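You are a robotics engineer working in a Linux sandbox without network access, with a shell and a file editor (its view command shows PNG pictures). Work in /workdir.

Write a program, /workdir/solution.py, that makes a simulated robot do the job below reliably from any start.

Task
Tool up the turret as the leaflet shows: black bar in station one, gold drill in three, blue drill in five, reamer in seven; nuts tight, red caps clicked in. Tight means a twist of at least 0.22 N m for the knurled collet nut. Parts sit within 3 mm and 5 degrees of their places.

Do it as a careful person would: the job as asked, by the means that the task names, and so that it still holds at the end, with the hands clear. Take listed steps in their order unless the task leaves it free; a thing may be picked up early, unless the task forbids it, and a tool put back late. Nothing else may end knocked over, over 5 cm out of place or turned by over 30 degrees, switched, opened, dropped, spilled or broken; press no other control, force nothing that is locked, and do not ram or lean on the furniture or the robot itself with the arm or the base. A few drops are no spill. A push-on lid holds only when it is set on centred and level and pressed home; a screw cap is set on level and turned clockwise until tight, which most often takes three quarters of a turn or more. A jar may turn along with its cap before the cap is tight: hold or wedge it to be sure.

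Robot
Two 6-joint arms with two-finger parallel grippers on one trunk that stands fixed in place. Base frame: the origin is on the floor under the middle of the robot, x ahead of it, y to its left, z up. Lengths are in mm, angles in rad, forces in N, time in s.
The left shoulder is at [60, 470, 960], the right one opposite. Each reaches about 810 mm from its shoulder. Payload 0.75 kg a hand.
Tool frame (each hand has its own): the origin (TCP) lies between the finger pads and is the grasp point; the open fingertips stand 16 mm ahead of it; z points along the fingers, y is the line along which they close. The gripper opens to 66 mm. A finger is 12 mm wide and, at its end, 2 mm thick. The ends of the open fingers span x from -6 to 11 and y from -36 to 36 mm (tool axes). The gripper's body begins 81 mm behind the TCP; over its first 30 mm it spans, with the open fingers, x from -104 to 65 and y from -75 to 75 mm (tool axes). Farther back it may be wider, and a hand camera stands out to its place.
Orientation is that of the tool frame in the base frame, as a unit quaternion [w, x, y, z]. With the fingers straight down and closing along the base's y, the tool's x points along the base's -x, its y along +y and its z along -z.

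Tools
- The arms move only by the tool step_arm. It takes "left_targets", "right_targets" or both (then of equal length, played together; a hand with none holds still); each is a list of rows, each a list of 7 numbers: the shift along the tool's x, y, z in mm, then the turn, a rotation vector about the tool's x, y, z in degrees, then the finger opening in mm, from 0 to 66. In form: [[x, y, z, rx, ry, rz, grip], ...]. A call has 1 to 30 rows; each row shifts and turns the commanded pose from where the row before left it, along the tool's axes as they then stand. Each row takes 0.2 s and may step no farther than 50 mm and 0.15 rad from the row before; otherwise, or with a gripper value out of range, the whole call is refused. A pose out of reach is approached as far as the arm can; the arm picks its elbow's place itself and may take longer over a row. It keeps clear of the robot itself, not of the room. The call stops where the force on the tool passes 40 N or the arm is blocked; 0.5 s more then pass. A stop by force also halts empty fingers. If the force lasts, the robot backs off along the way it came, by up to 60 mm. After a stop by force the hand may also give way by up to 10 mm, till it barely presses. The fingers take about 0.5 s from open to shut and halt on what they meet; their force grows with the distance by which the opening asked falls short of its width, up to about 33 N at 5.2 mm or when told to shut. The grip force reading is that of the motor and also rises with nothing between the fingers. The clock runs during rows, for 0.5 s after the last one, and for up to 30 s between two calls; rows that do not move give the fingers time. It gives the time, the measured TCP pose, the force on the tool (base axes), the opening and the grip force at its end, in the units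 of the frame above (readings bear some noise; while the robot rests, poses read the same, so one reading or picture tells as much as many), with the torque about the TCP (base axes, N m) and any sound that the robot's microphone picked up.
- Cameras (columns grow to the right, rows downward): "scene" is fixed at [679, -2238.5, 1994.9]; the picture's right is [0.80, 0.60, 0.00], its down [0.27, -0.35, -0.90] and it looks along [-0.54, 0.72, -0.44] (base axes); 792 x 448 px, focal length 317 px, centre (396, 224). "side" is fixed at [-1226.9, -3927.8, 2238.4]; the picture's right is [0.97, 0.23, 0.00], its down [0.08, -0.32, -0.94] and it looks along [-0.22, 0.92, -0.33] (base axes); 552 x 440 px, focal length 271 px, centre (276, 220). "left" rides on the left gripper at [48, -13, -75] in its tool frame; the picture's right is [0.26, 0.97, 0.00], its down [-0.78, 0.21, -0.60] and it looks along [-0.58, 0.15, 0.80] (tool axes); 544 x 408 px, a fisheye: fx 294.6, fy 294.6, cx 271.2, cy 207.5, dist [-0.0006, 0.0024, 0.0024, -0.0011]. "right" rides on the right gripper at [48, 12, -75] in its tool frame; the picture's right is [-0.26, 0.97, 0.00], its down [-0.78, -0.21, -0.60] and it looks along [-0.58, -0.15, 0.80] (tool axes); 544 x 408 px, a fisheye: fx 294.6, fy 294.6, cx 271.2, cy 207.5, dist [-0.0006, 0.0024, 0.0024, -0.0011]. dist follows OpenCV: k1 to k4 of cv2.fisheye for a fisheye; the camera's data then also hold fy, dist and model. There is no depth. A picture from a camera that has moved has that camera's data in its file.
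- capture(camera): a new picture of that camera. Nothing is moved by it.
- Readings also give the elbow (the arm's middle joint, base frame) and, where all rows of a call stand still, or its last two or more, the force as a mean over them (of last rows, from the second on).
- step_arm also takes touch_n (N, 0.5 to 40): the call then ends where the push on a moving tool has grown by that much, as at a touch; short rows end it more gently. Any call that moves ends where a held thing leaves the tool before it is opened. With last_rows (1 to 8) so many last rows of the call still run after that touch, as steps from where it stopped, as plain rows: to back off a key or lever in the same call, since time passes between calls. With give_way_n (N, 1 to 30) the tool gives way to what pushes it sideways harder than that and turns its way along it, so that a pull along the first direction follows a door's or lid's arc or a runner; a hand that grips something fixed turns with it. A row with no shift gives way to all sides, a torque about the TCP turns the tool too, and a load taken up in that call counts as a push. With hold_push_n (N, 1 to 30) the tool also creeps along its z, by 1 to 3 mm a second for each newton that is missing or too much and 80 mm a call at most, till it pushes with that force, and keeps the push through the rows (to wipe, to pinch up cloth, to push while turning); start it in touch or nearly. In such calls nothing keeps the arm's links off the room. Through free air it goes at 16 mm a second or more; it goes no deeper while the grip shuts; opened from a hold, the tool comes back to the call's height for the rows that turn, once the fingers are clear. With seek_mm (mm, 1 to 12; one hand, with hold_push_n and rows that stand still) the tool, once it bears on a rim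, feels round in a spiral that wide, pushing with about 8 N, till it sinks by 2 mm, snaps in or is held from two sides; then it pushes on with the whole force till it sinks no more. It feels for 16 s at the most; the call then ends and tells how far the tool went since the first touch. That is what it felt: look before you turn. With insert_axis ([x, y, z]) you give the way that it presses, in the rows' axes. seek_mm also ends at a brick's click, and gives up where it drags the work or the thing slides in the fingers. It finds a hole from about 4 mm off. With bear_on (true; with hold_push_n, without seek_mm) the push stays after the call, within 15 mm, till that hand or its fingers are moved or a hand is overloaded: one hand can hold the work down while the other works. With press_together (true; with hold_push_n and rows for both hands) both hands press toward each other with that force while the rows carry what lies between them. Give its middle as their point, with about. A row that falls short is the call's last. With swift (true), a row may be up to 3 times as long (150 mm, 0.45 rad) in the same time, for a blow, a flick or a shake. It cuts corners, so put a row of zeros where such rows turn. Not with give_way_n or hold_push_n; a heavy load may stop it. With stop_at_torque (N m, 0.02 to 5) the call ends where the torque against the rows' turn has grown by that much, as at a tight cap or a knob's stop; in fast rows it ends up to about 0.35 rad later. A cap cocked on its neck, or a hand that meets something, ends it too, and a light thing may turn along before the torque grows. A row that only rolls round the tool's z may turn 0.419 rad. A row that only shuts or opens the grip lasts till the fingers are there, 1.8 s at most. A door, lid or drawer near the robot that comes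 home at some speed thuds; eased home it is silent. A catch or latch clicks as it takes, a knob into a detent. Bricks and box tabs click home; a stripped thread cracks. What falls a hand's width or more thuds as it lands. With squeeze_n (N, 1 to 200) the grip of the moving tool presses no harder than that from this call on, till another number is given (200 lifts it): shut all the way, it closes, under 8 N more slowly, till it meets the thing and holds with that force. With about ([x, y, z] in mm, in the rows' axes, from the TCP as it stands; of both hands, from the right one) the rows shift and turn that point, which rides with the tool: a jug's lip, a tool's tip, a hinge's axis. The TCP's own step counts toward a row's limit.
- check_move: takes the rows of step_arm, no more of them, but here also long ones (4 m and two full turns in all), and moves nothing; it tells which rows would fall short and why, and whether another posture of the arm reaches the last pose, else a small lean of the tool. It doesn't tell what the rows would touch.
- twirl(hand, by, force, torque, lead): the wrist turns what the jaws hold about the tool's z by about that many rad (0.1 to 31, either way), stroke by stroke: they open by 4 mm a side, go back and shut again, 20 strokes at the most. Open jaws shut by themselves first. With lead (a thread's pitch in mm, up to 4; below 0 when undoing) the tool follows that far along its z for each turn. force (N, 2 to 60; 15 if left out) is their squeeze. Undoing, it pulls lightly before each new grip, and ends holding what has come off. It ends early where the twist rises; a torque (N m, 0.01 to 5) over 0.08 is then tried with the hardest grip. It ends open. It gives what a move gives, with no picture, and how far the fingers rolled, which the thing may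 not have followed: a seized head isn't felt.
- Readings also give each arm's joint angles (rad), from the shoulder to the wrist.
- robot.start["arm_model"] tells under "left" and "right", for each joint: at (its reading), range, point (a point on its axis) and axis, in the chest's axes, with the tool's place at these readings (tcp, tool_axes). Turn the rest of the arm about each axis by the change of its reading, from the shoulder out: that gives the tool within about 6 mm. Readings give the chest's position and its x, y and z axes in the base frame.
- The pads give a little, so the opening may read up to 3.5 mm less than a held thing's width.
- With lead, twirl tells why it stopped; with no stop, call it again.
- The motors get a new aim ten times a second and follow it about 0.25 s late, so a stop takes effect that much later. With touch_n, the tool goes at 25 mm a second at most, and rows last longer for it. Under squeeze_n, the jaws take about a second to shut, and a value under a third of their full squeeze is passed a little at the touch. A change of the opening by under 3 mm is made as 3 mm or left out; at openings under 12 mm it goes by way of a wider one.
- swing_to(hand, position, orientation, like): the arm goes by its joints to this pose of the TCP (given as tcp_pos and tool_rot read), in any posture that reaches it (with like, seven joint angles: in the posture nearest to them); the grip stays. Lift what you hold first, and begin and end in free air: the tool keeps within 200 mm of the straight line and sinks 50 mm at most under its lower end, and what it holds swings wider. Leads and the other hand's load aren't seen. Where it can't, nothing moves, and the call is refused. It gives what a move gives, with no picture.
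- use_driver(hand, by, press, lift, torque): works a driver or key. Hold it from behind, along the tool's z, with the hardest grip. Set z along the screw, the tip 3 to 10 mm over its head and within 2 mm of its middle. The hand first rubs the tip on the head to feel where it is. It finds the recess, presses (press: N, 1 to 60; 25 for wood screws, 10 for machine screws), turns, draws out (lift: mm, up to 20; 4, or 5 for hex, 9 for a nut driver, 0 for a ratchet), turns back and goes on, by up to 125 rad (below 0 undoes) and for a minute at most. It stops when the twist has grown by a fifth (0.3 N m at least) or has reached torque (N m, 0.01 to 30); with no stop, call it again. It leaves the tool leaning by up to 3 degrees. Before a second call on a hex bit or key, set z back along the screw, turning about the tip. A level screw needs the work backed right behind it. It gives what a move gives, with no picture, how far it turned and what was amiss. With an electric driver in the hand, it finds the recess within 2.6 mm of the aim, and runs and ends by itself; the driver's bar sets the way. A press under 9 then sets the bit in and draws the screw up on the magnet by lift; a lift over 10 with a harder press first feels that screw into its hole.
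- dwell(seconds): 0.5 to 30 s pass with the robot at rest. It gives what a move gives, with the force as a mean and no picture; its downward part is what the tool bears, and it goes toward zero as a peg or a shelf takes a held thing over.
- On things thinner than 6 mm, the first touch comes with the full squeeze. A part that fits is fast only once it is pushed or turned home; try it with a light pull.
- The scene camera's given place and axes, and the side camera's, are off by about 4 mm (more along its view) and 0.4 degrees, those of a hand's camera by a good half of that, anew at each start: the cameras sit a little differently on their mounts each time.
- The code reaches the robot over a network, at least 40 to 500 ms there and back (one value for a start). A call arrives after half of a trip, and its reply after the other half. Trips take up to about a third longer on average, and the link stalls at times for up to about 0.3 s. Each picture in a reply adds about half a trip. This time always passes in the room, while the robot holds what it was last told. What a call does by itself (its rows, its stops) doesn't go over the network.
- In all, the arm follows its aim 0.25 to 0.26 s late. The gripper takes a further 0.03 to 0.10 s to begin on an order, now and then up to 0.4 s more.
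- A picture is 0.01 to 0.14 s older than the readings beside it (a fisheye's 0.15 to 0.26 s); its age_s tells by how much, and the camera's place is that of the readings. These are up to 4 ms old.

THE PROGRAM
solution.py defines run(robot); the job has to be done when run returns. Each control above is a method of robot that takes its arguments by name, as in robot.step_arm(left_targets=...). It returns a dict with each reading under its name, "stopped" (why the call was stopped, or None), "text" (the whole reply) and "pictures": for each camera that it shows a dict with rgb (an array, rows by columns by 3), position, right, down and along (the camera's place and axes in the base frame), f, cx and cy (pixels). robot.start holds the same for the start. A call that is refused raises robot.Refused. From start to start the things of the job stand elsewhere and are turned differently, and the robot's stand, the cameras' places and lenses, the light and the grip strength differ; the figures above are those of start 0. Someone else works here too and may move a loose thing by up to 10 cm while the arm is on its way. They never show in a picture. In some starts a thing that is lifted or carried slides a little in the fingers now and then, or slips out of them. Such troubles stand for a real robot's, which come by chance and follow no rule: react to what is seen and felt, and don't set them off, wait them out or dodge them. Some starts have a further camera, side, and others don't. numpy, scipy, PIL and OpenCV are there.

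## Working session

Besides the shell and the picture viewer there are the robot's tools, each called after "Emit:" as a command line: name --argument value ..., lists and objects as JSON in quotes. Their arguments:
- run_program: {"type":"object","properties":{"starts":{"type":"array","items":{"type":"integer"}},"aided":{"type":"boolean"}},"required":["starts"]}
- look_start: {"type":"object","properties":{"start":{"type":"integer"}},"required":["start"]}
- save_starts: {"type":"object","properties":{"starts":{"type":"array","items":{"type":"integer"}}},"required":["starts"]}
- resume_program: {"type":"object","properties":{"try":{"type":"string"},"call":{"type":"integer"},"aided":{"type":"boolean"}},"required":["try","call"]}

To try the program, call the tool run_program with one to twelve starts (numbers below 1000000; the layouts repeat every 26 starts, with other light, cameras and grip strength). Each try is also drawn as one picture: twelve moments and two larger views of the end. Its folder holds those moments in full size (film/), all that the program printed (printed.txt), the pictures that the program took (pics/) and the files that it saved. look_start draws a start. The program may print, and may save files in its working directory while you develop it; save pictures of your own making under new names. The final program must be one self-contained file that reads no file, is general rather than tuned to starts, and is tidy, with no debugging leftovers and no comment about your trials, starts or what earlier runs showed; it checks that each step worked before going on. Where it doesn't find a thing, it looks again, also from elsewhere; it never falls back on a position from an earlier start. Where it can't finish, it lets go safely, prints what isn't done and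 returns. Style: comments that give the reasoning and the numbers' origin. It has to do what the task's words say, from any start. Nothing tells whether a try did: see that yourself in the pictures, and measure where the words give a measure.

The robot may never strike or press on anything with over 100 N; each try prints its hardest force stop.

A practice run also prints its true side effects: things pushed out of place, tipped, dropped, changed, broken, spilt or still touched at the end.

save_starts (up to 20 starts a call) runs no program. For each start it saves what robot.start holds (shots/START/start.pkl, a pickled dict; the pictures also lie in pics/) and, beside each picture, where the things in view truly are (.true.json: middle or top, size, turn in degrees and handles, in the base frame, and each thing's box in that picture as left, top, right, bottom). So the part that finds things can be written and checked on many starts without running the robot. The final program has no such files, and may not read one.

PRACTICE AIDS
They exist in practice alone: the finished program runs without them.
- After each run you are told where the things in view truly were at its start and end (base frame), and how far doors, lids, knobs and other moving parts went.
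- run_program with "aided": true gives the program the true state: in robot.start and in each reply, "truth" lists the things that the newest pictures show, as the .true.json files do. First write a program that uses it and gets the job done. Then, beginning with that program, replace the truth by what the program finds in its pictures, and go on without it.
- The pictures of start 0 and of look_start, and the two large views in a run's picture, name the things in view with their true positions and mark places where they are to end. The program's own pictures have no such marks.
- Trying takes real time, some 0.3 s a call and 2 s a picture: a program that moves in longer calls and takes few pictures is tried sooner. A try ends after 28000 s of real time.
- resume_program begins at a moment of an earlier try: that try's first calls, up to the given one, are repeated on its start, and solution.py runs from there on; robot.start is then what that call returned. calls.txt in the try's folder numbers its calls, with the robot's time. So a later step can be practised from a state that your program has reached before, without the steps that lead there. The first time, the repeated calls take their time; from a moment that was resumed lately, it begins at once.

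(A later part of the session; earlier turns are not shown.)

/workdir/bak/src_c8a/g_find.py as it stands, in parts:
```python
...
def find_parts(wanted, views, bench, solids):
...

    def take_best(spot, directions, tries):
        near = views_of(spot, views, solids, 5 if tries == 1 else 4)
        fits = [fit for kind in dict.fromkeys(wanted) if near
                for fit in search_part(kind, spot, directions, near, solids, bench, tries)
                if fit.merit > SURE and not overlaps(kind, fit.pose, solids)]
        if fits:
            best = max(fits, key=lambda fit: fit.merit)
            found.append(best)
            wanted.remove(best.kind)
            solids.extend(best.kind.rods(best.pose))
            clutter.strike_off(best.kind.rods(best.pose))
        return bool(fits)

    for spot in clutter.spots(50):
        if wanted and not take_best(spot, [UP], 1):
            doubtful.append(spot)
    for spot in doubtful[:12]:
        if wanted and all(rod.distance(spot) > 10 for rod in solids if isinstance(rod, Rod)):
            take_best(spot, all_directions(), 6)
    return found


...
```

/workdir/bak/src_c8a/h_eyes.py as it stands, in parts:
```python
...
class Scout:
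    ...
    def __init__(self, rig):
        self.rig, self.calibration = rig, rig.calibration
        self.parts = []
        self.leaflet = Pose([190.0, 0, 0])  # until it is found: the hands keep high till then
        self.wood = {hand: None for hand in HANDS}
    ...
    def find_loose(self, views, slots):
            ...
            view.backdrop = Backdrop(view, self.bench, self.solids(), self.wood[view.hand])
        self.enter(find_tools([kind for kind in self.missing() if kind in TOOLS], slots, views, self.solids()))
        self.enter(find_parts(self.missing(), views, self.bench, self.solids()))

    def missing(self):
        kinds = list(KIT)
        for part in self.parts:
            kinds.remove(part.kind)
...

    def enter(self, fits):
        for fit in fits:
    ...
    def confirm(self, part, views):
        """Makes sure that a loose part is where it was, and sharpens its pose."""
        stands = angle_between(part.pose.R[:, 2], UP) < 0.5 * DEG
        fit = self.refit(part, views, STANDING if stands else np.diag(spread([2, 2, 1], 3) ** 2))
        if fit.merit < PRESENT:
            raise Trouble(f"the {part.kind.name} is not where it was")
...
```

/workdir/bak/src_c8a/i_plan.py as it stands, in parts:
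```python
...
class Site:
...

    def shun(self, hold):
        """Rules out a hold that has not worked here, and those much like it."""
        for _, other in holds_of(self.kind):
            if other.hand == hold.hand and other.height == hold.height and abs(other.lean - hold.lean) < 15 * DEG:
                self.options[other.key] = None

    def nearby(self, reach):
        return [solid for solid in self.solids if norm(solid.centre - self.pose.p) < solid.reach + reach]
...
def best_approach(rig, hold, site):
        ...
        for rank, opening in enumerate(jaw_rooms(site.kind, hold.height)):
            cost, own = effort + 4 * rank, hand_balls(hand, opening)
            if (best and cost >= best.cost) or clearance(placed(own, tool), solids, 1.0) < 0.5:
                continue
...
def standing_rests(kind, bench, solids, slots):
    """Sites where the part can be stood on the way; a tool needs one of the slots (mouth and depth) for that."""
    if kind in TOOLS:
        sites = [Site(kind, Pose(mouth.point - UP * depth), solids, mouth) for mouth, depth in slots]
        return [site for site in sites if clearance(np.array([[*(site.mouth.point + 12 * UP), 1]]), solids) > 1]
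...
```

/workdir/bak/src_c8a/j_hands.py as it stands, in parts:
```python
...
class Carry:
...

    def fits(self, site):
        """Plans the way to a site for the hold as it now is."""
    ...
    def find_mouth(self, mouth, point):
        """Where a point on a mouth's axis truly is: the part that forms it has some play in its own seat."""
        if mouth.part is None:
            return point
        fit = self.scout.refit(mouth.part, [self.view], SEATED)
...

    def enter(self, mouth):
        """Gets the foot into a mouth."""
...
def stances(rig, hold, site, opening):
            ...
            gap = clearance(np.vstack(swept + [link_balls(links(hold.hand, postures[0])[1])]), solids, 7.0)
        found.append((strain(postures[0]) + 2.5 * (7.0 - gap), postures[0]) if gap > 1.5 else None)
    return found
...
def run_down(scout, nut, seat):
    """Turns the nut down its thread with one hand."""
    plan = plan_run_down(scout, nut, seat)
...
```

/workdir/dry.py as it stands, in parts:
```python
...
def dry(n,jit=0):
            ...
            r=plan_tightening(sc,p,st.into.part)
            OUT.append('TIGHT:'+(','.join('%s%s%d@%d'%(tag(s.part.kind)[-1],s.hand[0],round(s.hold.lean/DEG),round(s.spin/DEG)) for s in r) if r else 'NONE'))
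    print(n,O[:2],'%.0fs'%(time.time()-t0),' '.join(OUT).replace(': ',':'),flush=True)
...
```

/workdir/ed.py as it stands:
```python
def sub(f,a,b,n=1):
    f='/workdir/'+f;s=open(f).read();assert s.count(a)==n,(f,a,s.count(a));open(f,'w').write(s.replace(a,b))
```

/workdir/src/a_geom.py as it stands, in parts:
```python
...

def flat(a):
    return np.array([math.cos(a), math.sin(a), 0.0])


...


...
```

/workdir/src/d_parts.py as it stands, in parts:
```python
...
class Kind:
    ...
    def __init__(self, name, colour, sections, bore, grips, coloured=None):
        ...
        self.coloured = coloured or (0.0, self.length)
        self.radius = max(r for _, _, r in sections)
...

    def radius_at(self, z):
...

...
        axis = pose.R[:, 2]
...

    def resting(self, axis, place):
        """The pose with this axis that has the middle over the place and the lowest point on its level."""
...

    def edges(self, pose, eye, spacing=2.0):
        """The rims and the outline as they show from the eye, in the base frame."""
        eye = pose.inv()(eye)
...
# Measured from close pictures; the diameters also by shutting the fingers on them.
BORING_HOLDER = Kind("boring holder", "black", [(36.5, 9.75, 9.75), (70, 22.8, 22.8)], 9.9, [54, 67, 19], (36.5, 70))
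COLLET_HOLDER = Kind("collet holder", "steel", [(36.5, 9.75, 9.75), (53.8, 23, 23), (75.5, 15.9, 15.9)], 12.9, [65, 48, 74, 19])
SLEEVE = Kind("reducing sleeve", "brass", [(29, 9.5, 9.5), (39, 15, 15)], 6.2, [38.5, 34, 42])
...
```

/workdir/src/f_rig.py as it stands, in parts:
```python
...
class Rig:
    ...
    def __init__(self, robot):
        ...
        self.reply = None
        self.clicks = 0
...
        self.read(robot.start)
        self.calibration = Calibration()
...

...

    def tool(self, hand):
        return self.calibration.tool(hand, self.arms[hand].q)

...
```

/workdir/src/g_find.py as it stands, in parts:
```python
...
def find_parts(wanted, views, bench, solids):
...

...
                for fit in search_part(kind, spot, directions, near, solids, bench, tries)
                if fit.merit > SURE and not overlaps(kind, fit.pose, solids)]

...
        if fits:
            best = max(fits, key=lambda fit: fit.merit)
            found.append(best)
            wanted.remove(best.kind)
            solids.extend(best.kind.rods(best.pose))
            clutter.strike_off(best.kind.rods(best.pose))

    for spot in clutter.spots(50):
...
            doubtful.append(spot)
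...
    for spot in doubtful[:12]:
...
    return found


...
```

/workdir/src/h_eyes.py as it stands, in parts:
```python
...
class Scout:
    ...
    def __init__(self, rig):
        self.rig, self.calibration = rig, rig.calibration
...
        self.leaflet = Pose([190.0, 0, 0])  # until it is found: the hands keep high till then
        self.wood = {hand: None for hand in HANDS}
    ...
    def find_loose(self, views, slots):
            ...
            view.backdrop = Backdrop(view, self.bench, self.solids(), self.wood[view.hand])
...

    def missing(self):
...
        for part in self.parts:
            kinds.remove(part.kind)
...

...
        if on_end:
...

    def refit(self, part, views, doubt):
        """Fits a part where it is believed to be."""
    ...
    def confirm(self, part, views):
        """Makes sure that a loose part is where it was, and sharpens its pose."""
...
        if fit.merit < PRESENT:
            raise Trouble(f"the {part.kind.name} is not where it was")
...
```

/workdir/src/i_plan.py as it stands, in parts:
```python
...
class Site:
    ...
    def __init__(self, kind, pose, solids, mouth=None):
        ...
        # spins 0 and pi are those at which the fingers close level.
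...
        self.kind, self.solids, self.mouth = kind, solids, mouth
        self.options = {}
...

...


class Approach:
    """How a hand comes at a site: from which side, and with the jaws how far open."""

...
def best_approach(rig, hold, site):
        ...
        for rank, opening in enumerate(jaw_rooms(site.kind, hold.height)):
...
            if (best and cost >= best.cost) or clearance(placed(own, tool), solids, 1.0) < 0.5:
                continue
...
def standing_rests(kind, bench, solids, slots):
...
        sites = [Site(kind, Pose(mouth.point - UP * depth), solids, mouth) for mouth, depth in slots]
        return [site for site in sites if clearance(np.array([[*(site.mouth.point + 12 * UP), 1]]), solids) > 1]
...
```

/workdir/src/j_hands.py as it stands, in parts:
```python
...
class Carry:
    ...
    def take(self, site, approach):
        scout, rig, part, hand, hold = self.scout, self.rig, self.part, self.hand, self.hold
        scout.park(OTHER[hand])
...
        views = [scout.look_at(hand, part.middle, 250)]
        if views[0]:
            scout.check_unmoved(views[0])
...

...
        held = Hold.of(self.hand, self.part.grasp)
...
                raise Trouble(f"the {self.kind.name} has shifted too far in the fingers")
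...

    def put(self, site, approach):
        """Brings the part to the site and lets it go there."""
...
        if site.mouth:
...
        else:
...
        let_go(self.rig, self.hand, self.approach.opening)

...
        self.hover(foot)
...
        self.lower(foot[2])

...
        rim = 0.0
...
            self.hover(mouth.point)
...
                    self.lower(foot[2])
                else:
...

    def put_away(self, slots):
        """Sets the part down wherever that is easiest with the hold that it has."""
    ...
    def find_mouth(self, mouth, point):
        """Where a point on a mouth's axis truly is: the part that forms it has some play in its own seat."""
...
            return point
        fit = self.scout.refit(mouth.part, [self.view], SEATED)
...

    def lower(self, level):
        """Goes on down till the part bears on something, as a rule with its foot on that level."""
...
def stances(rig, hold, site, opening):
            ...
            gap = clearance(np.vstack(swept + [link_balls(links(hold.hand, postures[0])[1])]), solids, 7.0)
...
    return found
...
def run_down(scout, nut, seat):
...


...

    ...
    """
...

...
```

```bash
cd /workdir && cp -r src bak/src_c8a && cat > /tmp/e1.py <<'E'
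import sys; sys.path.insert(0,'/workdir')
from ed import sub
# ---- parts
sub('src/d_parts.py','''        self.radius = max(r for _, _, r in sections)
''','''        self.radius = max(r for _, _, r in sections)
        self.stands = self.length < 10 * self.radius_at(0)  # what is more slender needs a hole to stand in
''')
sub('src/d_parts.py','''    def resting(self, axis, place):
        """The pose with this axis that has the middle over the place and the lowest point on its level."""
        R = about_z(heading(axis)) @ about_y(angle_between(UP, axis))
        lowest = min(z * R[2, 2] - r * abs(R[2, 0]) for low, top, first, last in self.sections
                     for z, r in ((low, first), (top, last)))
        return Pose(place - R[:, 2] * [1, 1, 0] * self.length / 2 - UP * lowest, R)
''','''    def lowest(self, pose):
        """The part's lowest point; on end, the middle of its lower face."""
        axis = pose.R[:, 2]
        down = unit(axis * axis[2] - UP) * (abs(axis[2]) < 0.9999)
        return min((pose.p + z * axis + r * down for low, top, first, last in self.sections
                    for z, r in ((low, first), (top, last))), key=lambda point: point[2])

    def resting(self, axis, place):
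        """The pose with this axis that has the middle over the place and the lowest point on its level."""
        pose = Pose(place - axis * self.length / 2, along(axis))
        return pose.shifted(UP * (place[2] - self.lowest(pose)[2]))
''')
sub('src/a_geom.py','''def flat(a):
    return np.array([math.cos(a), math.sin(a), 0.0])
''','''def flat(a):
    return np.array([math.cos(a), math.sin(a), 0.0])


def along(axis):
    """Axes with z along this one and y level."""
    return about_z(heading(axis)) @ about_y(angle_between(UP, axis))
''')
sub('src/i_plan.py','''        axis = pose.R[:, 2]
        self.pose = Pose(pose.p, about_z(heading(axis)) @ about_y(angle_between(UP, axis)))
''','''        self.pose = Pose(pose.p, along(pose.R[:, 2]))
''')
# ---- finding
sub('src/g_find.py','''    def take_best(spot, directions, tries):
        near = views_of(spot, views, solids, 5 if tries == 1 else 4)
        fits = [fit for kind in dict.fromkeys(wanted) if near
                for fit in search_part(kind, spot, directions, near, solids, bench, tries)
                if fit.merit > SURE and not overlaps(kind, fit.pose, solids)]
        if fits:
            best = max(fits, key=lambda fit: fit.merit)
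            found.append(best)
            wanted.remove(best.kind)
            solids.extend(best.kind.rods(best.pose))
            clutter.strike_off(best.kind.rods(best.pose))
        return bool(fits)

    for spot in clutter.spots(50):
        if wanted and not take_best(spot, [UP], 1):
            doubtful.append(spot)
    for spot in doubtful[:12]:
        if wanted and all(rod.distance(spot) > 10 for rod in solids if isinstance(rod, Rod)):
            take_best(spot, all_directions(), 6)
    return found
''','''    def fits_at(spot, kinds, directions, tries):
        near = views_of(spot, views, solids)
        return [fit for kind in dict.fromkeys(kinds) if near
                for fit in search_part(kind, spot, directions, near, solids, bench, tries)
                if fit.merit > SURE and not overlaps(kind, fit.pose, solids)]

    def take_best(fits):
        if fits:
            best = max(fits, key=lambda fit: fit.merit)
            found.append(best)
            wanted.remove(best.kind)
            solids.extend(best.kind.rods(best.pose))
            clutter.strike_off(best.kind.rods(best.pose))

    for spot in clutter.spots(50):
        upright = fits_at(spot, wanted, [UP], 1)
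        if not upright:
            doubtful.append(spot)
        elif not any(fit.merit > 0.65 and angle_between(fit.pose.R[:, 2], UP) < 8 * DEG for fit in upright):
            # A squat part on its side passes fairly well for one that stands.
            upright += fits_at(spot, [fit.kind for fit in upright], all_directions(), 6)
        take_best(upright)
    for spot in doubtful[:12]:
        if all(rod.distance(spot) > 10 for rod in solids if isinstance(rod, Rod)):
            take_best(fits_at(spot, wanted, all_directions(), 6))
    return found
''')
sub('src/h_eyes.py','''        self.parts = []
''','''        self.kit, self.parts = list(KIT), []
''')
sub('src/h_eyes.py','''        self.enter(find_tools([kind for kind in self.missing() if kind in TOOLS], slots, views, self.solids()))
        self.enter(find_parts(self.missing(), views, self.bench, self.solids()))

    def missing(self):
        kinds = list(KIT)
''','''        for fit in find_tools([kind for kind in self.missing() if kind in TOOLS], slots, views, self.solids()):
            self.parts.append(Part(fit.kind, fit.pose))
        for fit in find_parts(self.missing(), views, self.bench, self.solids()):
            fit = Fit(fit.kind, *self.at_rest(fit.kind, fit.pose), fit.views, fit.solids, (3, 2))
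            self.parts.append(Part(fit.kind, fit.pose))

    def missing(self):
        kinds = list(self.kit)
''')
s=open('/workdir/src/h_eyes.py').read()
a=s.index('    def enter(self, fits):');b=s.index('    def refit(')
s=s[:a]+'''    def at_rest(self, kind, pose):
        """The pose and doubt to begin a loose part's fit with: if it is close to a level surface, it rests on it."""
        axis, middle, doubt = pose.R[:, 2], pose(UP * kind.length / 2), np.diag(spread([2, 2, 1], 3) ** 2)
        on_end = abs(axis[2]) > math.cos(7 * DEG)
        low = middle - UP * kind.length / 2 if on_end else kind.lowest(pose)
        gap = low[2] - self.bench.p[2] - float(level_under(low[None], self.bench)[0])
        if abs(gap) > (2.5 if on_end else 6):
            return pose, doubt
        if on_end:
            return kind.resting(UP * np.sign(axis[2]), low - UP * gap), STANDING
        rise = np.r_[UP, cross(low - middle, UP)]  # of the lowest point, for each shift and turn
        return pose.shifted(-UP * gap), np.linalg.inv(np.linalg.inv(doubt) + np.outer(rise, rise) / 0.3 ** 2)

'''+s[b:]
open('/workdir/src/h_eyes.py','w').write(s)
sub('src/h_eyes.py','''        stands = angle_between(part.pose.R[:, 2], UP) < 0.5 * DEG
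        fit = self.refit(part, views, STANDING if stands else np.diag(spread([2, 2, 1], 3) ** 2))
''','''        fit = Fit(part.kind, *self.at_rest(part.kind, part.pose), views, self.solids([part]), (7, 4, 3, 2))
''')
# ---- setbacks
sub('src/f_rig.py','''        self.clicks = 0
''','''        self.clicks = 0
        self.attempt, self.setbacks = [], []  # places and holds: those being tried, and those that went wrong
''')
sub('src/f_rig.py','''    def tool(self, hand):
        return self.calibration''','''    def note_setback(self):
        self.attempt, self.setbacks = [], self.setbacks + self.attempt

    def tool(self, hand):
        return self.calibration''')
sub('src/i_plan.py','''    def shun(self, hold):
        """Rules out a hold that has not worked here, and those much like it."""
        for _, other in holds_of(self.kind):
            if other.hand == hold.hand and other.height == hold.height and abs(other.lean - hold.lean) < 15 * DEG:
                self.options[other.key] = None

''','')
sub('src/i_plan.py','''class Approach:
''','''def ill_repute(rig, hold, site):
    """What speaks against a hold where one much like it has gone wrong."""
    return 5.0 * sum(norm(place - site.pose.p) < 8 and other.hand == hold.hand and abs(other.height - hold.height) < 3
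                     and abs(other.lean - hold.lean) < 15 * DEG for place, other in rig.setbacks)


class Approach:
''')
sub('src/i_plan.py','''            cost, own = effort + 4 * rank, hand_balls(hand, opening)
''','''            cost, own = effort + 4 * rank + ill_repute(rig, hold, site), hand_balls(hand, opening)
''')
sub('src/i_plan.py','''    """Sites where the part can be stood on the way; a tool needs one of the slots (mouth and depth) for that."""
    if kind in TOOLS:
''','''    """Sites where the part can be stood on the way; a slender one needs a slot (mouth and depth) for that."""
    if not kind.stands:
''')
# ---- carrying
sub('src/j_hands.py','''        scout.park(OTHER[hand])
        views = [scout.look_at(hand, part.middle, 250)]
''','''        scout.park(OTHER[hand])
        rig.attempt = [(site.pose.p, hold)]
        views = [scout.look_at(hand, part.middle, 250)]
''')
s=open('/workdir/src/j_hands.py').read()
a=s.index('    def put(self, site, approach):');b=s.index('    def put_away(')
s=s[:a]+'''    def bring_over(self, site, approach):
        held = Hold.of(self.hand, self.part.grasp)
        self.site, self.approach, self.rig.attempt = site, approach, [(site.pose.p, self.hold)]
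        if abs(held.lean - self.hold.lean) > 5 * DEG or abs(held.height - self.hold.height) > 4:
            self.hold, self.approach = held, best_approach(self.rig, held, site)
            if self.approach is None:
                raise Trouble(f"the {self.kind.name} has shifted too far in the fingers")
        over = self.tool_for(site.pose.p + UP * site.lift)
        self.scout.travel(self.hand, self.rig.calibration.joints(self.hand, over), rest=1)

    def put(self, site, approach):
        """Brings the part to the site and lets it go there."""
        self.bring_over(site, approach)
        if site.mouth:
            self.insert(site.mouth, site.pose.p)
        else:
            self.set_down(site.pose.p)
        self.part.pose = site.pose
        let_go(self.rig, self.hand, self.approach.opening)

    def set_down(self, foot, mouth=None):
        self.hover(foot)
        self.feel_down(self.find_mouth(mouth, foot), 0.0, 0)
        self.lower(foot[2])

    def insert(self, mouth, foot):
        """Gets the part through the mouth and down to its seat."""
        rim = 0.0
        for attempt in range(ENTRY_TRIES):
            self.hover(mouth.point)
            point = self.find_mouth(mouth, mouth.point)
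            # A picture tells least along the line of sight. If the foot has come to bear higher or
            # lower than the rim should be, then that is how far off it is along that line.
            sight = point - self.view.camera.p
            point = point + sight / sight[2] * rim * (attempt % 2)
            if self.feel_down(point, 5.0, 12):
                if mouth.guides:
                    self.lower(foot[2])
                else:
                    self.set_down(foot, mouth)
                if self.kind is CAP and self.foot()[2] < foot[2] + 9:
                    self.click_in()
                if self.clicked or self.foot()[2] < foot[2] + 6:
                    return
            rim = float(np.clip(self.foot()[2] - mouth.point[2], -5, 5))
            self.rig.relax(self.hand)
            self.rise(max(mouth.point[2] + 8 - self.foot()[2], 8))
        raise Trouble(f"the {self.kind.name} does not go in")

'''+s[b:]
a=s.index('    def fits(self, site):');b=s.index('    def bring_over(')
s=s[:a]+s[b:]
a=s.index('    def enter(self, mouth):');b=s.index('    def lower(')
s=s[:a]+s[b:]
s=s.replace("        if mouth.part is None:\n            return point","        if mouth is None or mouth.part is None:\n            return point")
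s=s.replace("found.append((strain(postures[0]) + 2.5 * (7.0 - gap), postures[0]) if gap > 1.5 else None)",
 "found.append((ill_repute(rig, hold, site) + strain(postures[0]) + 2.5 * (7.0 - gap), postures[0]) if gap > 1.5 else None)")
s=s.replace('''    spanner.arrive()
    # The holder is dragged''','''    scout.rig.attempt = [(seat.p, hold)]
    spanner.arrive()
    # The holder is dragged''')
s=s.replace('''    spanner.leave()
    nut.pose = seat
''','''    spanner.leave()
    return scout.look(hold.hand)
''').replace('''"""Turns the nut down its thread with one hand."""''','''"""Turns the nut down its thread with one hand; returns a picture of it afterwards."""''')
a=s.index('def plan_tightening(')
s=s[:a]+'''def plan_tightening(scout, chuck, limit):
    """A hand on the nut and one on the holder's flange, with room for one of them to turn by 30 degrees.

    Returns the one that turns and the one that holds; or None if that would cost more than the limit.
    """
    holder, nut = Part(COLLET_HOLDER, Pose(chuck.pose.p)), Part(NUT, Pose(chuck.pose(UP * NUT_FOOT)))
    rig, options = scout.rig, {}
    solids = scout.solids([chuck]) + [rod for rod in chuck.solids() if rod.foot[2] > nut.middle[2]]
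    for hand in HANDS:
        for part, height in ((nut, NUT_GRIP), (holder, FLANGE_GRIP)):
            site = Site(part.kind, part.pose, solids)
            for lean in range(20, 81, 10):
                hold = Hold(hand, lean * DEG, height)
                found = stances(rig, hold, site, 2 * part.kind.radius + 14)
                for count in (1, 4):
                    options.setdefault((hand, part, count), []).extend(
                        (cost, hold, [found[(first + k) % 36][1] for k in range(count)], first * SPIN_STEP)
                        for first, cost in arcs(found, count))
    # Hands that come from opposite sides push the chuck about least; from one side they have no room.
    pairs = [(a[0] + b[0] + 3 + 3 * facing, turned, a, held, b)
             for hand in HANDS for turned, held in ((nut, holder), (holder, nut))
             for a in options[hand, turned, 4] for b in options[OTHER[hand], held, 1]
             for facing in [math.cos(a[3] + 1.5 * SPIN_STEP - b[3])] if facing < 0 and a[1].lean + b[1].lean > 75 * DEG]
    best = None
    for cost, turned, a, held, b in sorted(pairs, key=lambda pair: pair[0])[:1500]:
        if cost > limit:
            break
        other = [Balls("other arm", rig.balls(b[1].hand, b[2][0], OPEN))]
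        gap = min(clearance(rig.balls(a[1].hand, q, OPEN), other, 14.0) for q in (a[2][0], a[2][-1]))
        if gap > 3 and cost + 14 - gap < limit:
            limit, best = cost + 14 - gap, (turned, a, held, b)
    if best is None:
        return None
    turned, a, held, b = best
    # The nut is turned clockwise, or else the holder against the clock.
    return (Spanner(scout, turned, a[1], a[3] + 3 * SPIN_STEP * (turned is nut), 2 * turned.kind.radius + 14),
            Spanner(scout, held, b[1], b[3], 2 * held.kind.radius + 14))


def tighten(turner, keeper):
    """Turns till the twist has been well over 0.22 N m in three strokes.

    The joints' friction adds some 0.2 N m to what the turning hand reads, and hides some of the
    twist from the holding one. The pads slip at 0.3 to 0.6 N m, so more cannot be counted on.
    """
    way, firm = -1 if turner.part.kind is NUT else 1, 0
    turner.rig.attempt = [(spanner.part.pose.p, spanner.hold) for spanner in (turner, keeper)]
    for spanner in sorted((turner, keeper), key=lambda spanner: spanner.part.kind is NUT):
        spanner.arrive()
    for _ in range(24):
        spin, twists = turner.spin, [0.0]
        while len(twists) <= 10 and twists[-1] < 0.55:
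            turner.swing(spin, spin + way * 3 * DEG, pressing=True)
            spin += way * 3 * DEG
            twists.append(min(-way * turner.twist() - 0.2, way * keeper.twist()))
        firm += sorted(twists)[-2] > 0.26
        if firm == 3:
            turner.leave()
            keeper.leave()
            return
        turner.grip_anew(spin)
    raise Trouble("the nut does not get tight")
'''
open('/workdir/src/j_hands.py','w').write(s)
E
python3 /tmp/e1.py && python3 build.py && python3 -c "import solution" && cat t42.py | head -20; cat dev.py | head -30; cat why.py
```

```text
import sys,re
for d in sys.argv[1:]:
    print(d);cur=[];n=0
    for l in open(f'runs/{d}/log.txt'):
        m=re.search(r'tw (\S+) other (\S+)',l)
        if m: cur.append((abs(float(m[1])),float(m[2])))
        elif cur and not l.startswith('      !!'):
            print('  ',len(cur),' '.join('%d/%d'%(a*100,abs(b)*100) for a,b in cur[:30]));cur=[]
import glob,pickle,sys,time,json
for f in sorted(glob.glob('/workdir/src/*.py')): exec(compile(open(f).read(),f,'exec'))
from mont import mont
np.set_printoptions(precision=2,suppress=True,linewidth=200)
def given(p): return Pose(p['position'],Rotation.from_matrix(np.array([p['right'],p['down'],p['along']]).T).as_matrix())
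def mounts_of(S): return {h:forward(h,np.array(S['arm_model'][h]['at'])[REAL_JOINTS]).inv()@given(S['pictures'][h]) for h in HANDS}
def load(run):
    L=pickle.load(open(f'runs/{run}/log.pkl','rb'));S=L[0][2];M=mounts_of(S);V=[]
    for n,k,r in L:
        for h,p in r['pictures'].items():
            if h in HANDS:
                q=np.array(r[h+'_joint angles'])[REAL_JOINTS]
                v=View(h,p,q,r[h+'_gripper_width']);v.given=given(p);v.reply=r;V.append(v)
    return S,M,V
def draw(v,E=None,cam=None,s=1.8,gamma=1,mask=False,col=(0,255,0)):
    im=cv2.resize((255*(v.rgb[...,::-1]/255)**gamma).astype(np.uint8),None,fx=s,fy=s,interpolation=cv2.INTER_CUBIC)
    if mask:
        m=cv2.resize(v.free*255,im.shape[1::-1]);im[cv2.Canny(m,50,100)>0]=(0,0,255)
    if E is not None: dots(im,v,E.points,cam,s,col)
    return im
def dots(im,v,X,cam=None,s=1.8,col=(0,255,0)):
    for u in (v.project(X,cam)+.5)*s-.5:
        if np.abs(u).max()<5000: cv2.circle(im,(int(round(u[0]*8)),int(round(u[1]*8))),6,col,-1,cv2.LINE_AA,3)
def views(run):
    out=[]
    for d in pickle.load(open(f'runs/{run}/views.pkl','rb')):
        d['pic']=dict(d['pic'],rgb=cv2.imdecode(d['pic']['jpg'],1)) if 'jpg' in d['pic'] else d['pic'];v=View(d['hand'],d['pic'],d['q'],d['opening']);v.mount=Pose(*d['mount']);v.place(Pose(*d['camera']),v.mount);v.mask_fingers(v.mount);v.anchored=d['anchored'];v.d=d
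        v.blockers=[Balls('o',np.c_[d['other'],d['otherr']])] if d.get('other') is not None else []
        out.append(v)
    return out
from off import *
from t20 import layout
def setup(n):
    O,parts,lf=layout(n);job=Job(Fake());sc=job.scout;c=sc.calibration;c.put_bench(O);c.sightings=[1]
    sc.parts=[Part(KINDS[p.kind.name],Pose(p.pose.p,p.pose.R)) for p in parts];sc.leaflet=Pose(lf.p,lf.R)
    for h in HANDS: job.rig.arms[h].q=PARKED.copy()
    return job
def why(rig,site,top=5,extra=8,leans=range(-150,151,5),lift=True):
    out=[];solids=site.nearby(330)
    for hand in HANDS:
      for lean in leans:
        for height in site.kind.grips:
          hold=Hold(hand,lean*DEG,height);own=hand_balls(hand,2*site.kind.radius_at(height)+extra)
          for spin in np.arange(0,360,5)*DEG:
            tool=hold.tool(site.pose,spin)
            if tool.R[2,2]>.05 or abs(tool.R[2,1])>.55: continue
            P=postures_for(rig,hand,[tool,tool.shifted(UP*site.lift),backed_off(tool)])
            if not P: continue
            swept=[tool.shifted(6*UP),backed_off(tool,21),backed_off(tool),tool.shifted(UP*site.lift/2),tool.shifted(UP*site.lift)]
            b=np.vstack([placed(own,p) for p in swept]+[link_balls(links(hand,P[0])[1])])
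            g=min(clearance(b,solids,10),clearance(placed(own,tool),solids,10)+.5)
            out.append((g,hand,lean,height,round(spin/DEG),round(min(q[2] for q in P),2),round(max(map(strain,P)),1),np.vstack([b,placed(own,tool)]),len(own)))
    out.sort(key=lambda o:-o[0])
    for o in out[:top]:
        n=nearest(o[7],solids,1)[0];print('    gap %.1f'%o[0],o[1:7],n[1],'ball',n[2]%o[8],'pose',n[2]//o[8])
    print('   ',len(out),'reachable')
if __name__=='__main__':
  for a in sys.argv[1:]:
    n,x,y=map(int,a.split(','));job=setup(n);B=job.scout.bench
    p=min(job.loose,key=lambda p:norm((B.inv()(p.middle)-[x,y,0])[:2]));print(n,B.p,p.kind.name,B.inv()(p.middle),p.pose.R[:,2],'leaflet',job.scout.leaflet.p,heading(job.scout.leaflet.R[:,0])/DEG)
    s=job.source(p);print('    cost',taking_cost(job.rig,s),'lift',s.lift);why(job.rig,s)
```

```bash
cd /workdir && cat > /tmp/e2.py <<'E'
import sys; sys.path.insert(0,'/workdir')
from ed import sub
sub('src/j_hands.py','''            if self.feel_down(point, 5.0, 12):
                if mouth.guides:''','''            entered = self.feel_down(point, 5.0, 12)
            if entered:
                if mouth.guides:''')
sub('src/j_hands.py','''            rim = float(np.clip(self.foot()[2] - mouth.point[2], -5, 5))
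''','''            rim = 0.0 if entered else float(np.clip(self.foot()[2] - mouth.point[2], -5, 5))
''')
sub('src/k_job.py','''        self.done = self.clicked = False
        self.failures = 0
        self.shunned = []

    def __str__(self):
        return f"the {self.kind.name} of station {self.number}"
''','''        self.done = self.clicked = False
        self.failures = 0

    def __str__(self):
        return f"the {self.kind.name} of station {self.number}"
''')
sub('src/k_job.py','''def leaflet_steps():''','''class ChuckStep(Step):
    """What is left of a collet station's four steps once the nut has joined their parts: to tighten it."""

    def __init__(self, kind, number):
        super().__init__(kind, number, SHANK)
        self.home, self.tight = number, False

    def __str__(self):
        return f"the {self.kind.name} for station {self.home}"

    def send_to(self, number):
        self.number, self.part.step, self.part = number, None, None


def leaflet_steps():''')
sub('src/k_job.py','number, 36.5)','number, SHANK)',2)
sub('src/d_parts.py','''BORING_HOLDER = Kind("boring holder", "black", [(36.5, 9.75, 9.75), (70, 22.8, 22.8)], 9.9, [54, 67, 19], (36.5, 70))
COLLET_HOLDER = Kind("collet holder", "steel", [(36.5, 9.75, 9.75),''','''SHANK = 36.5
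BORING_HOLDER = Kind("boring holder", "black", [(SHANK, 9.75, 9.75), (70, 22.8, 22.8)], 9.9, [54, 67, 19], (SHANK, 70))
COLLET_HOLDER = Kind("collet holder", "steel", [(SHANK, 9.75, 9.75),''')
sub('src/k_job.py','''        self.lost = 0  # parts that a thorough search has not brought to light
''','''        self.lost = 0  # parts that a thorough search has not brought to light
        self.stocktakings = 0
''')
s=open('/workdir/src/k_job.py').read()
a=s.index('    def slots(self):');b=s.index('    def source(')
s=s[:a]+'''    def slots(self, kind):
        """Holes for a part to stand in, as mouth and depth. A tool has its rack, and collets and sleeves that are empty."""
        bench, depth = self.scout.bench, RACKS["tool rack"][1] - TOOL_SLOTS[0][2]
        if kind not in TOOLS:
            return [(Mouth(bench(station(number))), SHANK) for number in (1, 3, 5, 7)]
        return [(Mouth(bench(slot + UP * depth)), depth) for slot in TOOL_SLOTS] + [
            (step.mouth(bench), step.depth) for step in self.steps if step.kind in TOOLS and step.ready and not step.part]

'''+s[b:]
s=s.replace('''        for distance, swing in ((320, 0.0), (270, 0.5), (250, -0.5)):
            views += scout.survey(distance, swing)
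''','''        self.stocktakings += 1
        for distance, swing in ((320, 0.25 * (self.stocktakings % 3 - 1)), (270, 0.5), (250, -0.5)):
            views += scout.survey(distance, swing)
''').replace("for mouth, depth in self.slots()])","for mouth, depth in self.slots(REAMER)])")
s=s.replace("standing_rests(part.kind, bench, built, self.slots())","standing_rests(part.kind, bench, built, self.slots(part.kind))")
s=s.replace("self.carry.put_away(self.slots())","self.carry.put_away(self.slots(self.carry.kind))")
s=s.replace('''                except Trouble as trouble:
                    print(f"Putting down''','''                except Trouble as trouble:
                    rig.note_setback()
                    print(f"Putting down''')
s=s.replace('''                known = False
                mishaps +=''','''                known = False
                self.rig.note_setback()
                mishaps +=''')
a=s.index('    def make_way(');b=s.index('    def free_hand(')
s=s[:a]+'''    def candidates(self, step):
        """The loose parts that a step can use. One that is already part of the way in is the one to go on with."""
        parts, place = [part for part in self.loose if part.kind is step.kind], step.pose(self.scout.bench).p
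        return [part for part in parts if norm((part.middle - place)[:2]) < 8] or parts

    def make_way(self, step):
        """Moves aside the parts that lie on the step's place, or that it would put out of reach."""
        pose = step.pose(self.scout.bench)
        balls, rods = placed(step.kind.balls, pose), step.kind.rods(pose)
        for part in self.loose:
            if self.candidates(step) == [part]:
                continue
            if min(clearance(balls + [0, 0, up, 0], part.solids()) for up in (0, 20, 40)) < 4:
                if not self.set_aside(part):
                    raise Trouble(f"a {part.kind.name} is in the way")
            elif norm((part.middle - pose.p)[:2]) < 230 and part.kind.stands:
                after = taking_cost(self.rig, self.source(part, rods))
                if after > AWKWARD and after > taking_cost(self.rig, self.source(part)) + 0.5:
                    self.set_aside(part)

    def uncover(self, part):
        """Moves aside a neighbour that is in the way of taking a part; returns whether there was one."""
        cost = taking_cost(self.rig, self.source(part))
        for other in sorted(self.loose, key=lambda other: norm(other.middle - part.middle))[1:6]:
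            freed = taking_cost(self.rig, Site(part.kind, part.pose, self.scout.solids([part, other])))
            if freed + LEG_COST < cost and self.set_aside(other):
                return True
        return False

    def fetch(self, step):
        """Brings the handiest part of its kind to the step's place."""
        scout = self.scout
        for _ in range(5):
            best = None
            for part in self.candidates(step):
                target = step.site(scout.bench, scout.solids([part]))
                way = first_leg(self.rig, self.source(part), target, self.slots(part.kind), best[0] if best else math.inf)
                best = (*way, part, target) if way else best
            if (best is None or best[0] > 2 * LEG_COST) and any(map(self.uncover, self.candidates(step))):
                continue
            if best is None:
                raise Trouble("there is no way to fetch it")
            _, leg, part, target = best
            try:
                self.move(part, leg)
            finally:
                if self.carry.site is target:
                    step.clicked = self.carry.clicked
            if leg.target is target:
                return part
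        raise Trouble("it is still on its way")

    def screw_on(self, step):
        """Turns the nut down. From then on the four parts of its station are one chuck, with one step."""
        scout, seat = self.scout, step.pose(self.scout.bench).shifted(-UP * THREAD_LENGTH)
        fit = self.fit_at(step, [run_down(scout, step.part, seat)], 13)
        step.part.pose = fit.pose
        if fit.merit < PRESENT or fit.pose.p[2] > seat.p[2] + 2.5:
            raise Trouble("it has not come down its thread")
        chuck = ChuckStep(chuck_of(step.over.kind), step.number)
        chuck.accept(Part(chuck.kind, step.into.part.pose))
        self.steps.insert(self.steps.index(step), chuck)
        scout.parts.append(chuck.part)
        scout.kit.append(chuck.kind)
        for joined in (step, step.over, step.over.into, step.into):
            self.steps.remove(joined)
            scout.parts.remove(joined.part)
            scout.kit.remove(joined.kind)

    def finish_chuck(self, step):
        """Tightens a chuck. Where that is awkward for two hands, it goes for that to station one, which both reach."""
        # The last two tries are kept for getting it back to its own station.
        if not step.tight and (step.number == step.home or step.failures < MOST_FAILURES - 2):
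            can_go = step.failures < MOST_FAILURES - 2 and not any(other.number == 1 and other.part for other in self.steps)
            hands = plan_tightening(self.scout, step.part, AWKWARD_FOR_TWO if can_go else math.inf)
            if hands:
                tighten(*hands)
                step.tight = True
            elif can_go:
                step.send_to(1)
            else:
                raise Trouble("there is no room for both hands")
        elif step.number != step.home:
            step.send_to(step.home)
        else:
            step.done = True

    def do(self, step):
        scout = self.scout
        if step.part is None:
            self.make_way(step)
            part = self.fetch(step)
            fit = self.fit_at(step, [scout.look(self.carry.hand)], 13)
            part.pose = fit.pose
            if fit.merit < PRESENT or not step.is_home(scout.bench, fit.pose):
                raise Trouble("it is not seen in its seat")
            if step.kind is CAP and not step.clicked:
                raise Trouble("it has not clicked in")
            step.accept(part)
        if step.kind is NUT:
            self.screw_on(step)
        elif isinstance(step, ChuckStep):
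            self.finish_chuck(step)
        else:
            step.done = True

'''+s[b:]
s=s.replace('''AWKWARD = 7.0  # a taking cost above this means a stretched arm or little room
''','''AWKWARD, AWKWARD_FOR_TWO = 7.0, 16.0  # costs above these mean a stretched arm or little room
''')
open('/workdir/src/k_job.py','w').write(s)
E
python3 /tmp/e2.py && python3 build.py && python3 -c "import solution" && cat > t50.py <<'E'
# tightening costs for each turret place and station
from why import *
import inspect
src=open('/workdir/src/j_hands.py').read();src=src[src.index('def plan_tightening'):src.index('def tighten(')]
exec(src.replace("    turned, a, held, b = best\n","    turned, a, held, b = best;LAST[:]=[limit,a[0],b[0],min(q[2] for q in a[2]),b[2][0][2]]\n"));LAST=[]
for n in map(int,sys.argv[1:]):
    job=setup(n);sc=job.scout;B=sc.bench;sc.parts=[p for p in sc.parts if p.kind in (BORING_HOLDER,BLACK_BAR,BLUE_DRILL) and p.pose.R[2,2]>.99 and B.inv()(p.pose.p)[2]>3]
    sc.parts+=[Part(CAP,s.pose(B)) for s in job.steps[:4]]
    ch={k:Part(chuck_of(t),Pose(B(station(k))-UP*SHANK)) for k,t in ((7,REAMER),(3,GOLD_DRILL))};sc.parts+=list(ch.values());out=[]
    for k in (7,3):
        for at in (k,1):
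            ch[k].pose=Pose(B(station(at))-UP*SHANK);t0=time.time();r=plan_tightening(sc,ch[k],math.inf)
            out.append('%d@%d:'%(k,at)+(','.join('%s%s%d@%d'%(s.part.kind.name[7],s.hand[0],round(s.hold.lean/DEG),round(s.spin/DEG)) for s in r)+' %.0f(%.0f+%.0f e%.2f,%.2f)'%tuple(LAST) if r else 'NONE'))
        ch[k].pose=Pose(B(station(k))-UP*SHANK)
    print(n,B.p[:2],' | '.join(out),flush=True)
E
ulimit -v 3000000; timeout 500 python3 t50.py 0 1 2 3 5 7 8 12 16 19
```

```text
0 [445. -80.] 7@7:nr20@100,hl70@300 21(1+15 e0.85,1.81) | 7@1:nr20@180,hl70@340 17(0+12 e1.10,1.38) | 3@3:hr70@70,nl50@300 25(13+4 e1.71,0.75) | 3@1:nr30@180,hl70@340 18(0+12 e0.93,1.38)
1 [445.  20.] 7@7:nr40@70,hl60@240 22(0+13 e0.92,1.27) | 7@1:hr70@0,nl20@200 18(12+0 e1.36,0.90) | 3@3:nl30@320,hr70@100 18(0+12 e0.94,1.53) | 3@1:hl70@340,nr30@140 19(12+1 e1.39,0.85)
2 [ 495. -130.] 7@7:nr30@100,hl70@300 21(0+14 e0.98,1.46) | 7@1:nr20@170,hl70@330 19(0+13 e1.14,1.14) | 3@3:NONE | 3@1:nr30@170,hl70@330 19(0+13 e0.98,1.14)
3 [545.  20.] 7@7:hl60@250,nr60@70 33(16+6 e0.75,0.72) | 7@1:nl30@280,hr70@30 20(0+12 e0.92,1.61) | 3@3:hr70@60,nl50@290 23(13+2 e1.18,0.81) | 3@1:nl30@280,hr70@30 20(0+12 e0.92,1.61)
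5 [495.  20.] 7@7:hl60@250,nr50@70 25(13+2 e1.17,0.88) | 7@1:nl20@260,hr70@30 18(0+12 e0.91,1.72) | 3@3:nl40@320,hr70@90 19(0+12 e0.92,1.46) | 3@1:nl30@270,hr70@20 19(0+12 e1.09,1.61)
7 [495.  70.] 7@7:hl60@240,nr60@70 30(14+8 e1.06,0.68) | 7@1:nl20@230,hr70@30 18(0+12 e0.91,1.49) | 3@3:nl30@320,hr70@90 19(0+12 e0.97,1.32) | 3@1:nl30@270,hr70@20 20(0+12 e1.31,1.35)
8 [445. 120.] 7@7:hl60@230,nr70@50 33(13+9 e1.28,0.72) | 7@1:nl20@220,hr70@30 18(0+12 e1.35,1.31) | 3@3:nl30@290,hr70@90 18(0+12 e1.23,1.39) | 3@1:nl30@200,hr70@30 19(0+12 e1.07,1.31)
12 [495. -80.] 7@7:nr30@80,hl70@300 20(0+13 e0.94,1.64) | 7@1:nr20@160,hl70@330 18(0+12 e0.97,1.44) | 3@3:NONE | 3@1:nr30@140,hl70@330 19(0+12 e1.11,1.44)
16 [445. -30.] 7@7:nr30@80,hl70@300 22(0+15 e0.94,1.96) | 7@1:nr20@170,hl70@340 18(0+12 e0.87,1.64) | 3@3:nl40@320,hr70@120 19(1+12 e0.83,1.25) | 3@1:nr30@150,hl70@350 18(0+12 e1.02,1.49)
19 [495. -30.] 7@7:nr40@80,hl70@300 23(1+13 e0.87,1.79) | 7@1:nr20@130,hl70@330 18(0+12 e0.97,1.68) | 3@3:hr70@70,nl50@290 22(12+3 e1.38,0.80) | 3@1:nr30@130,hl70@330 19(0+12 e1.00,1.68)
```

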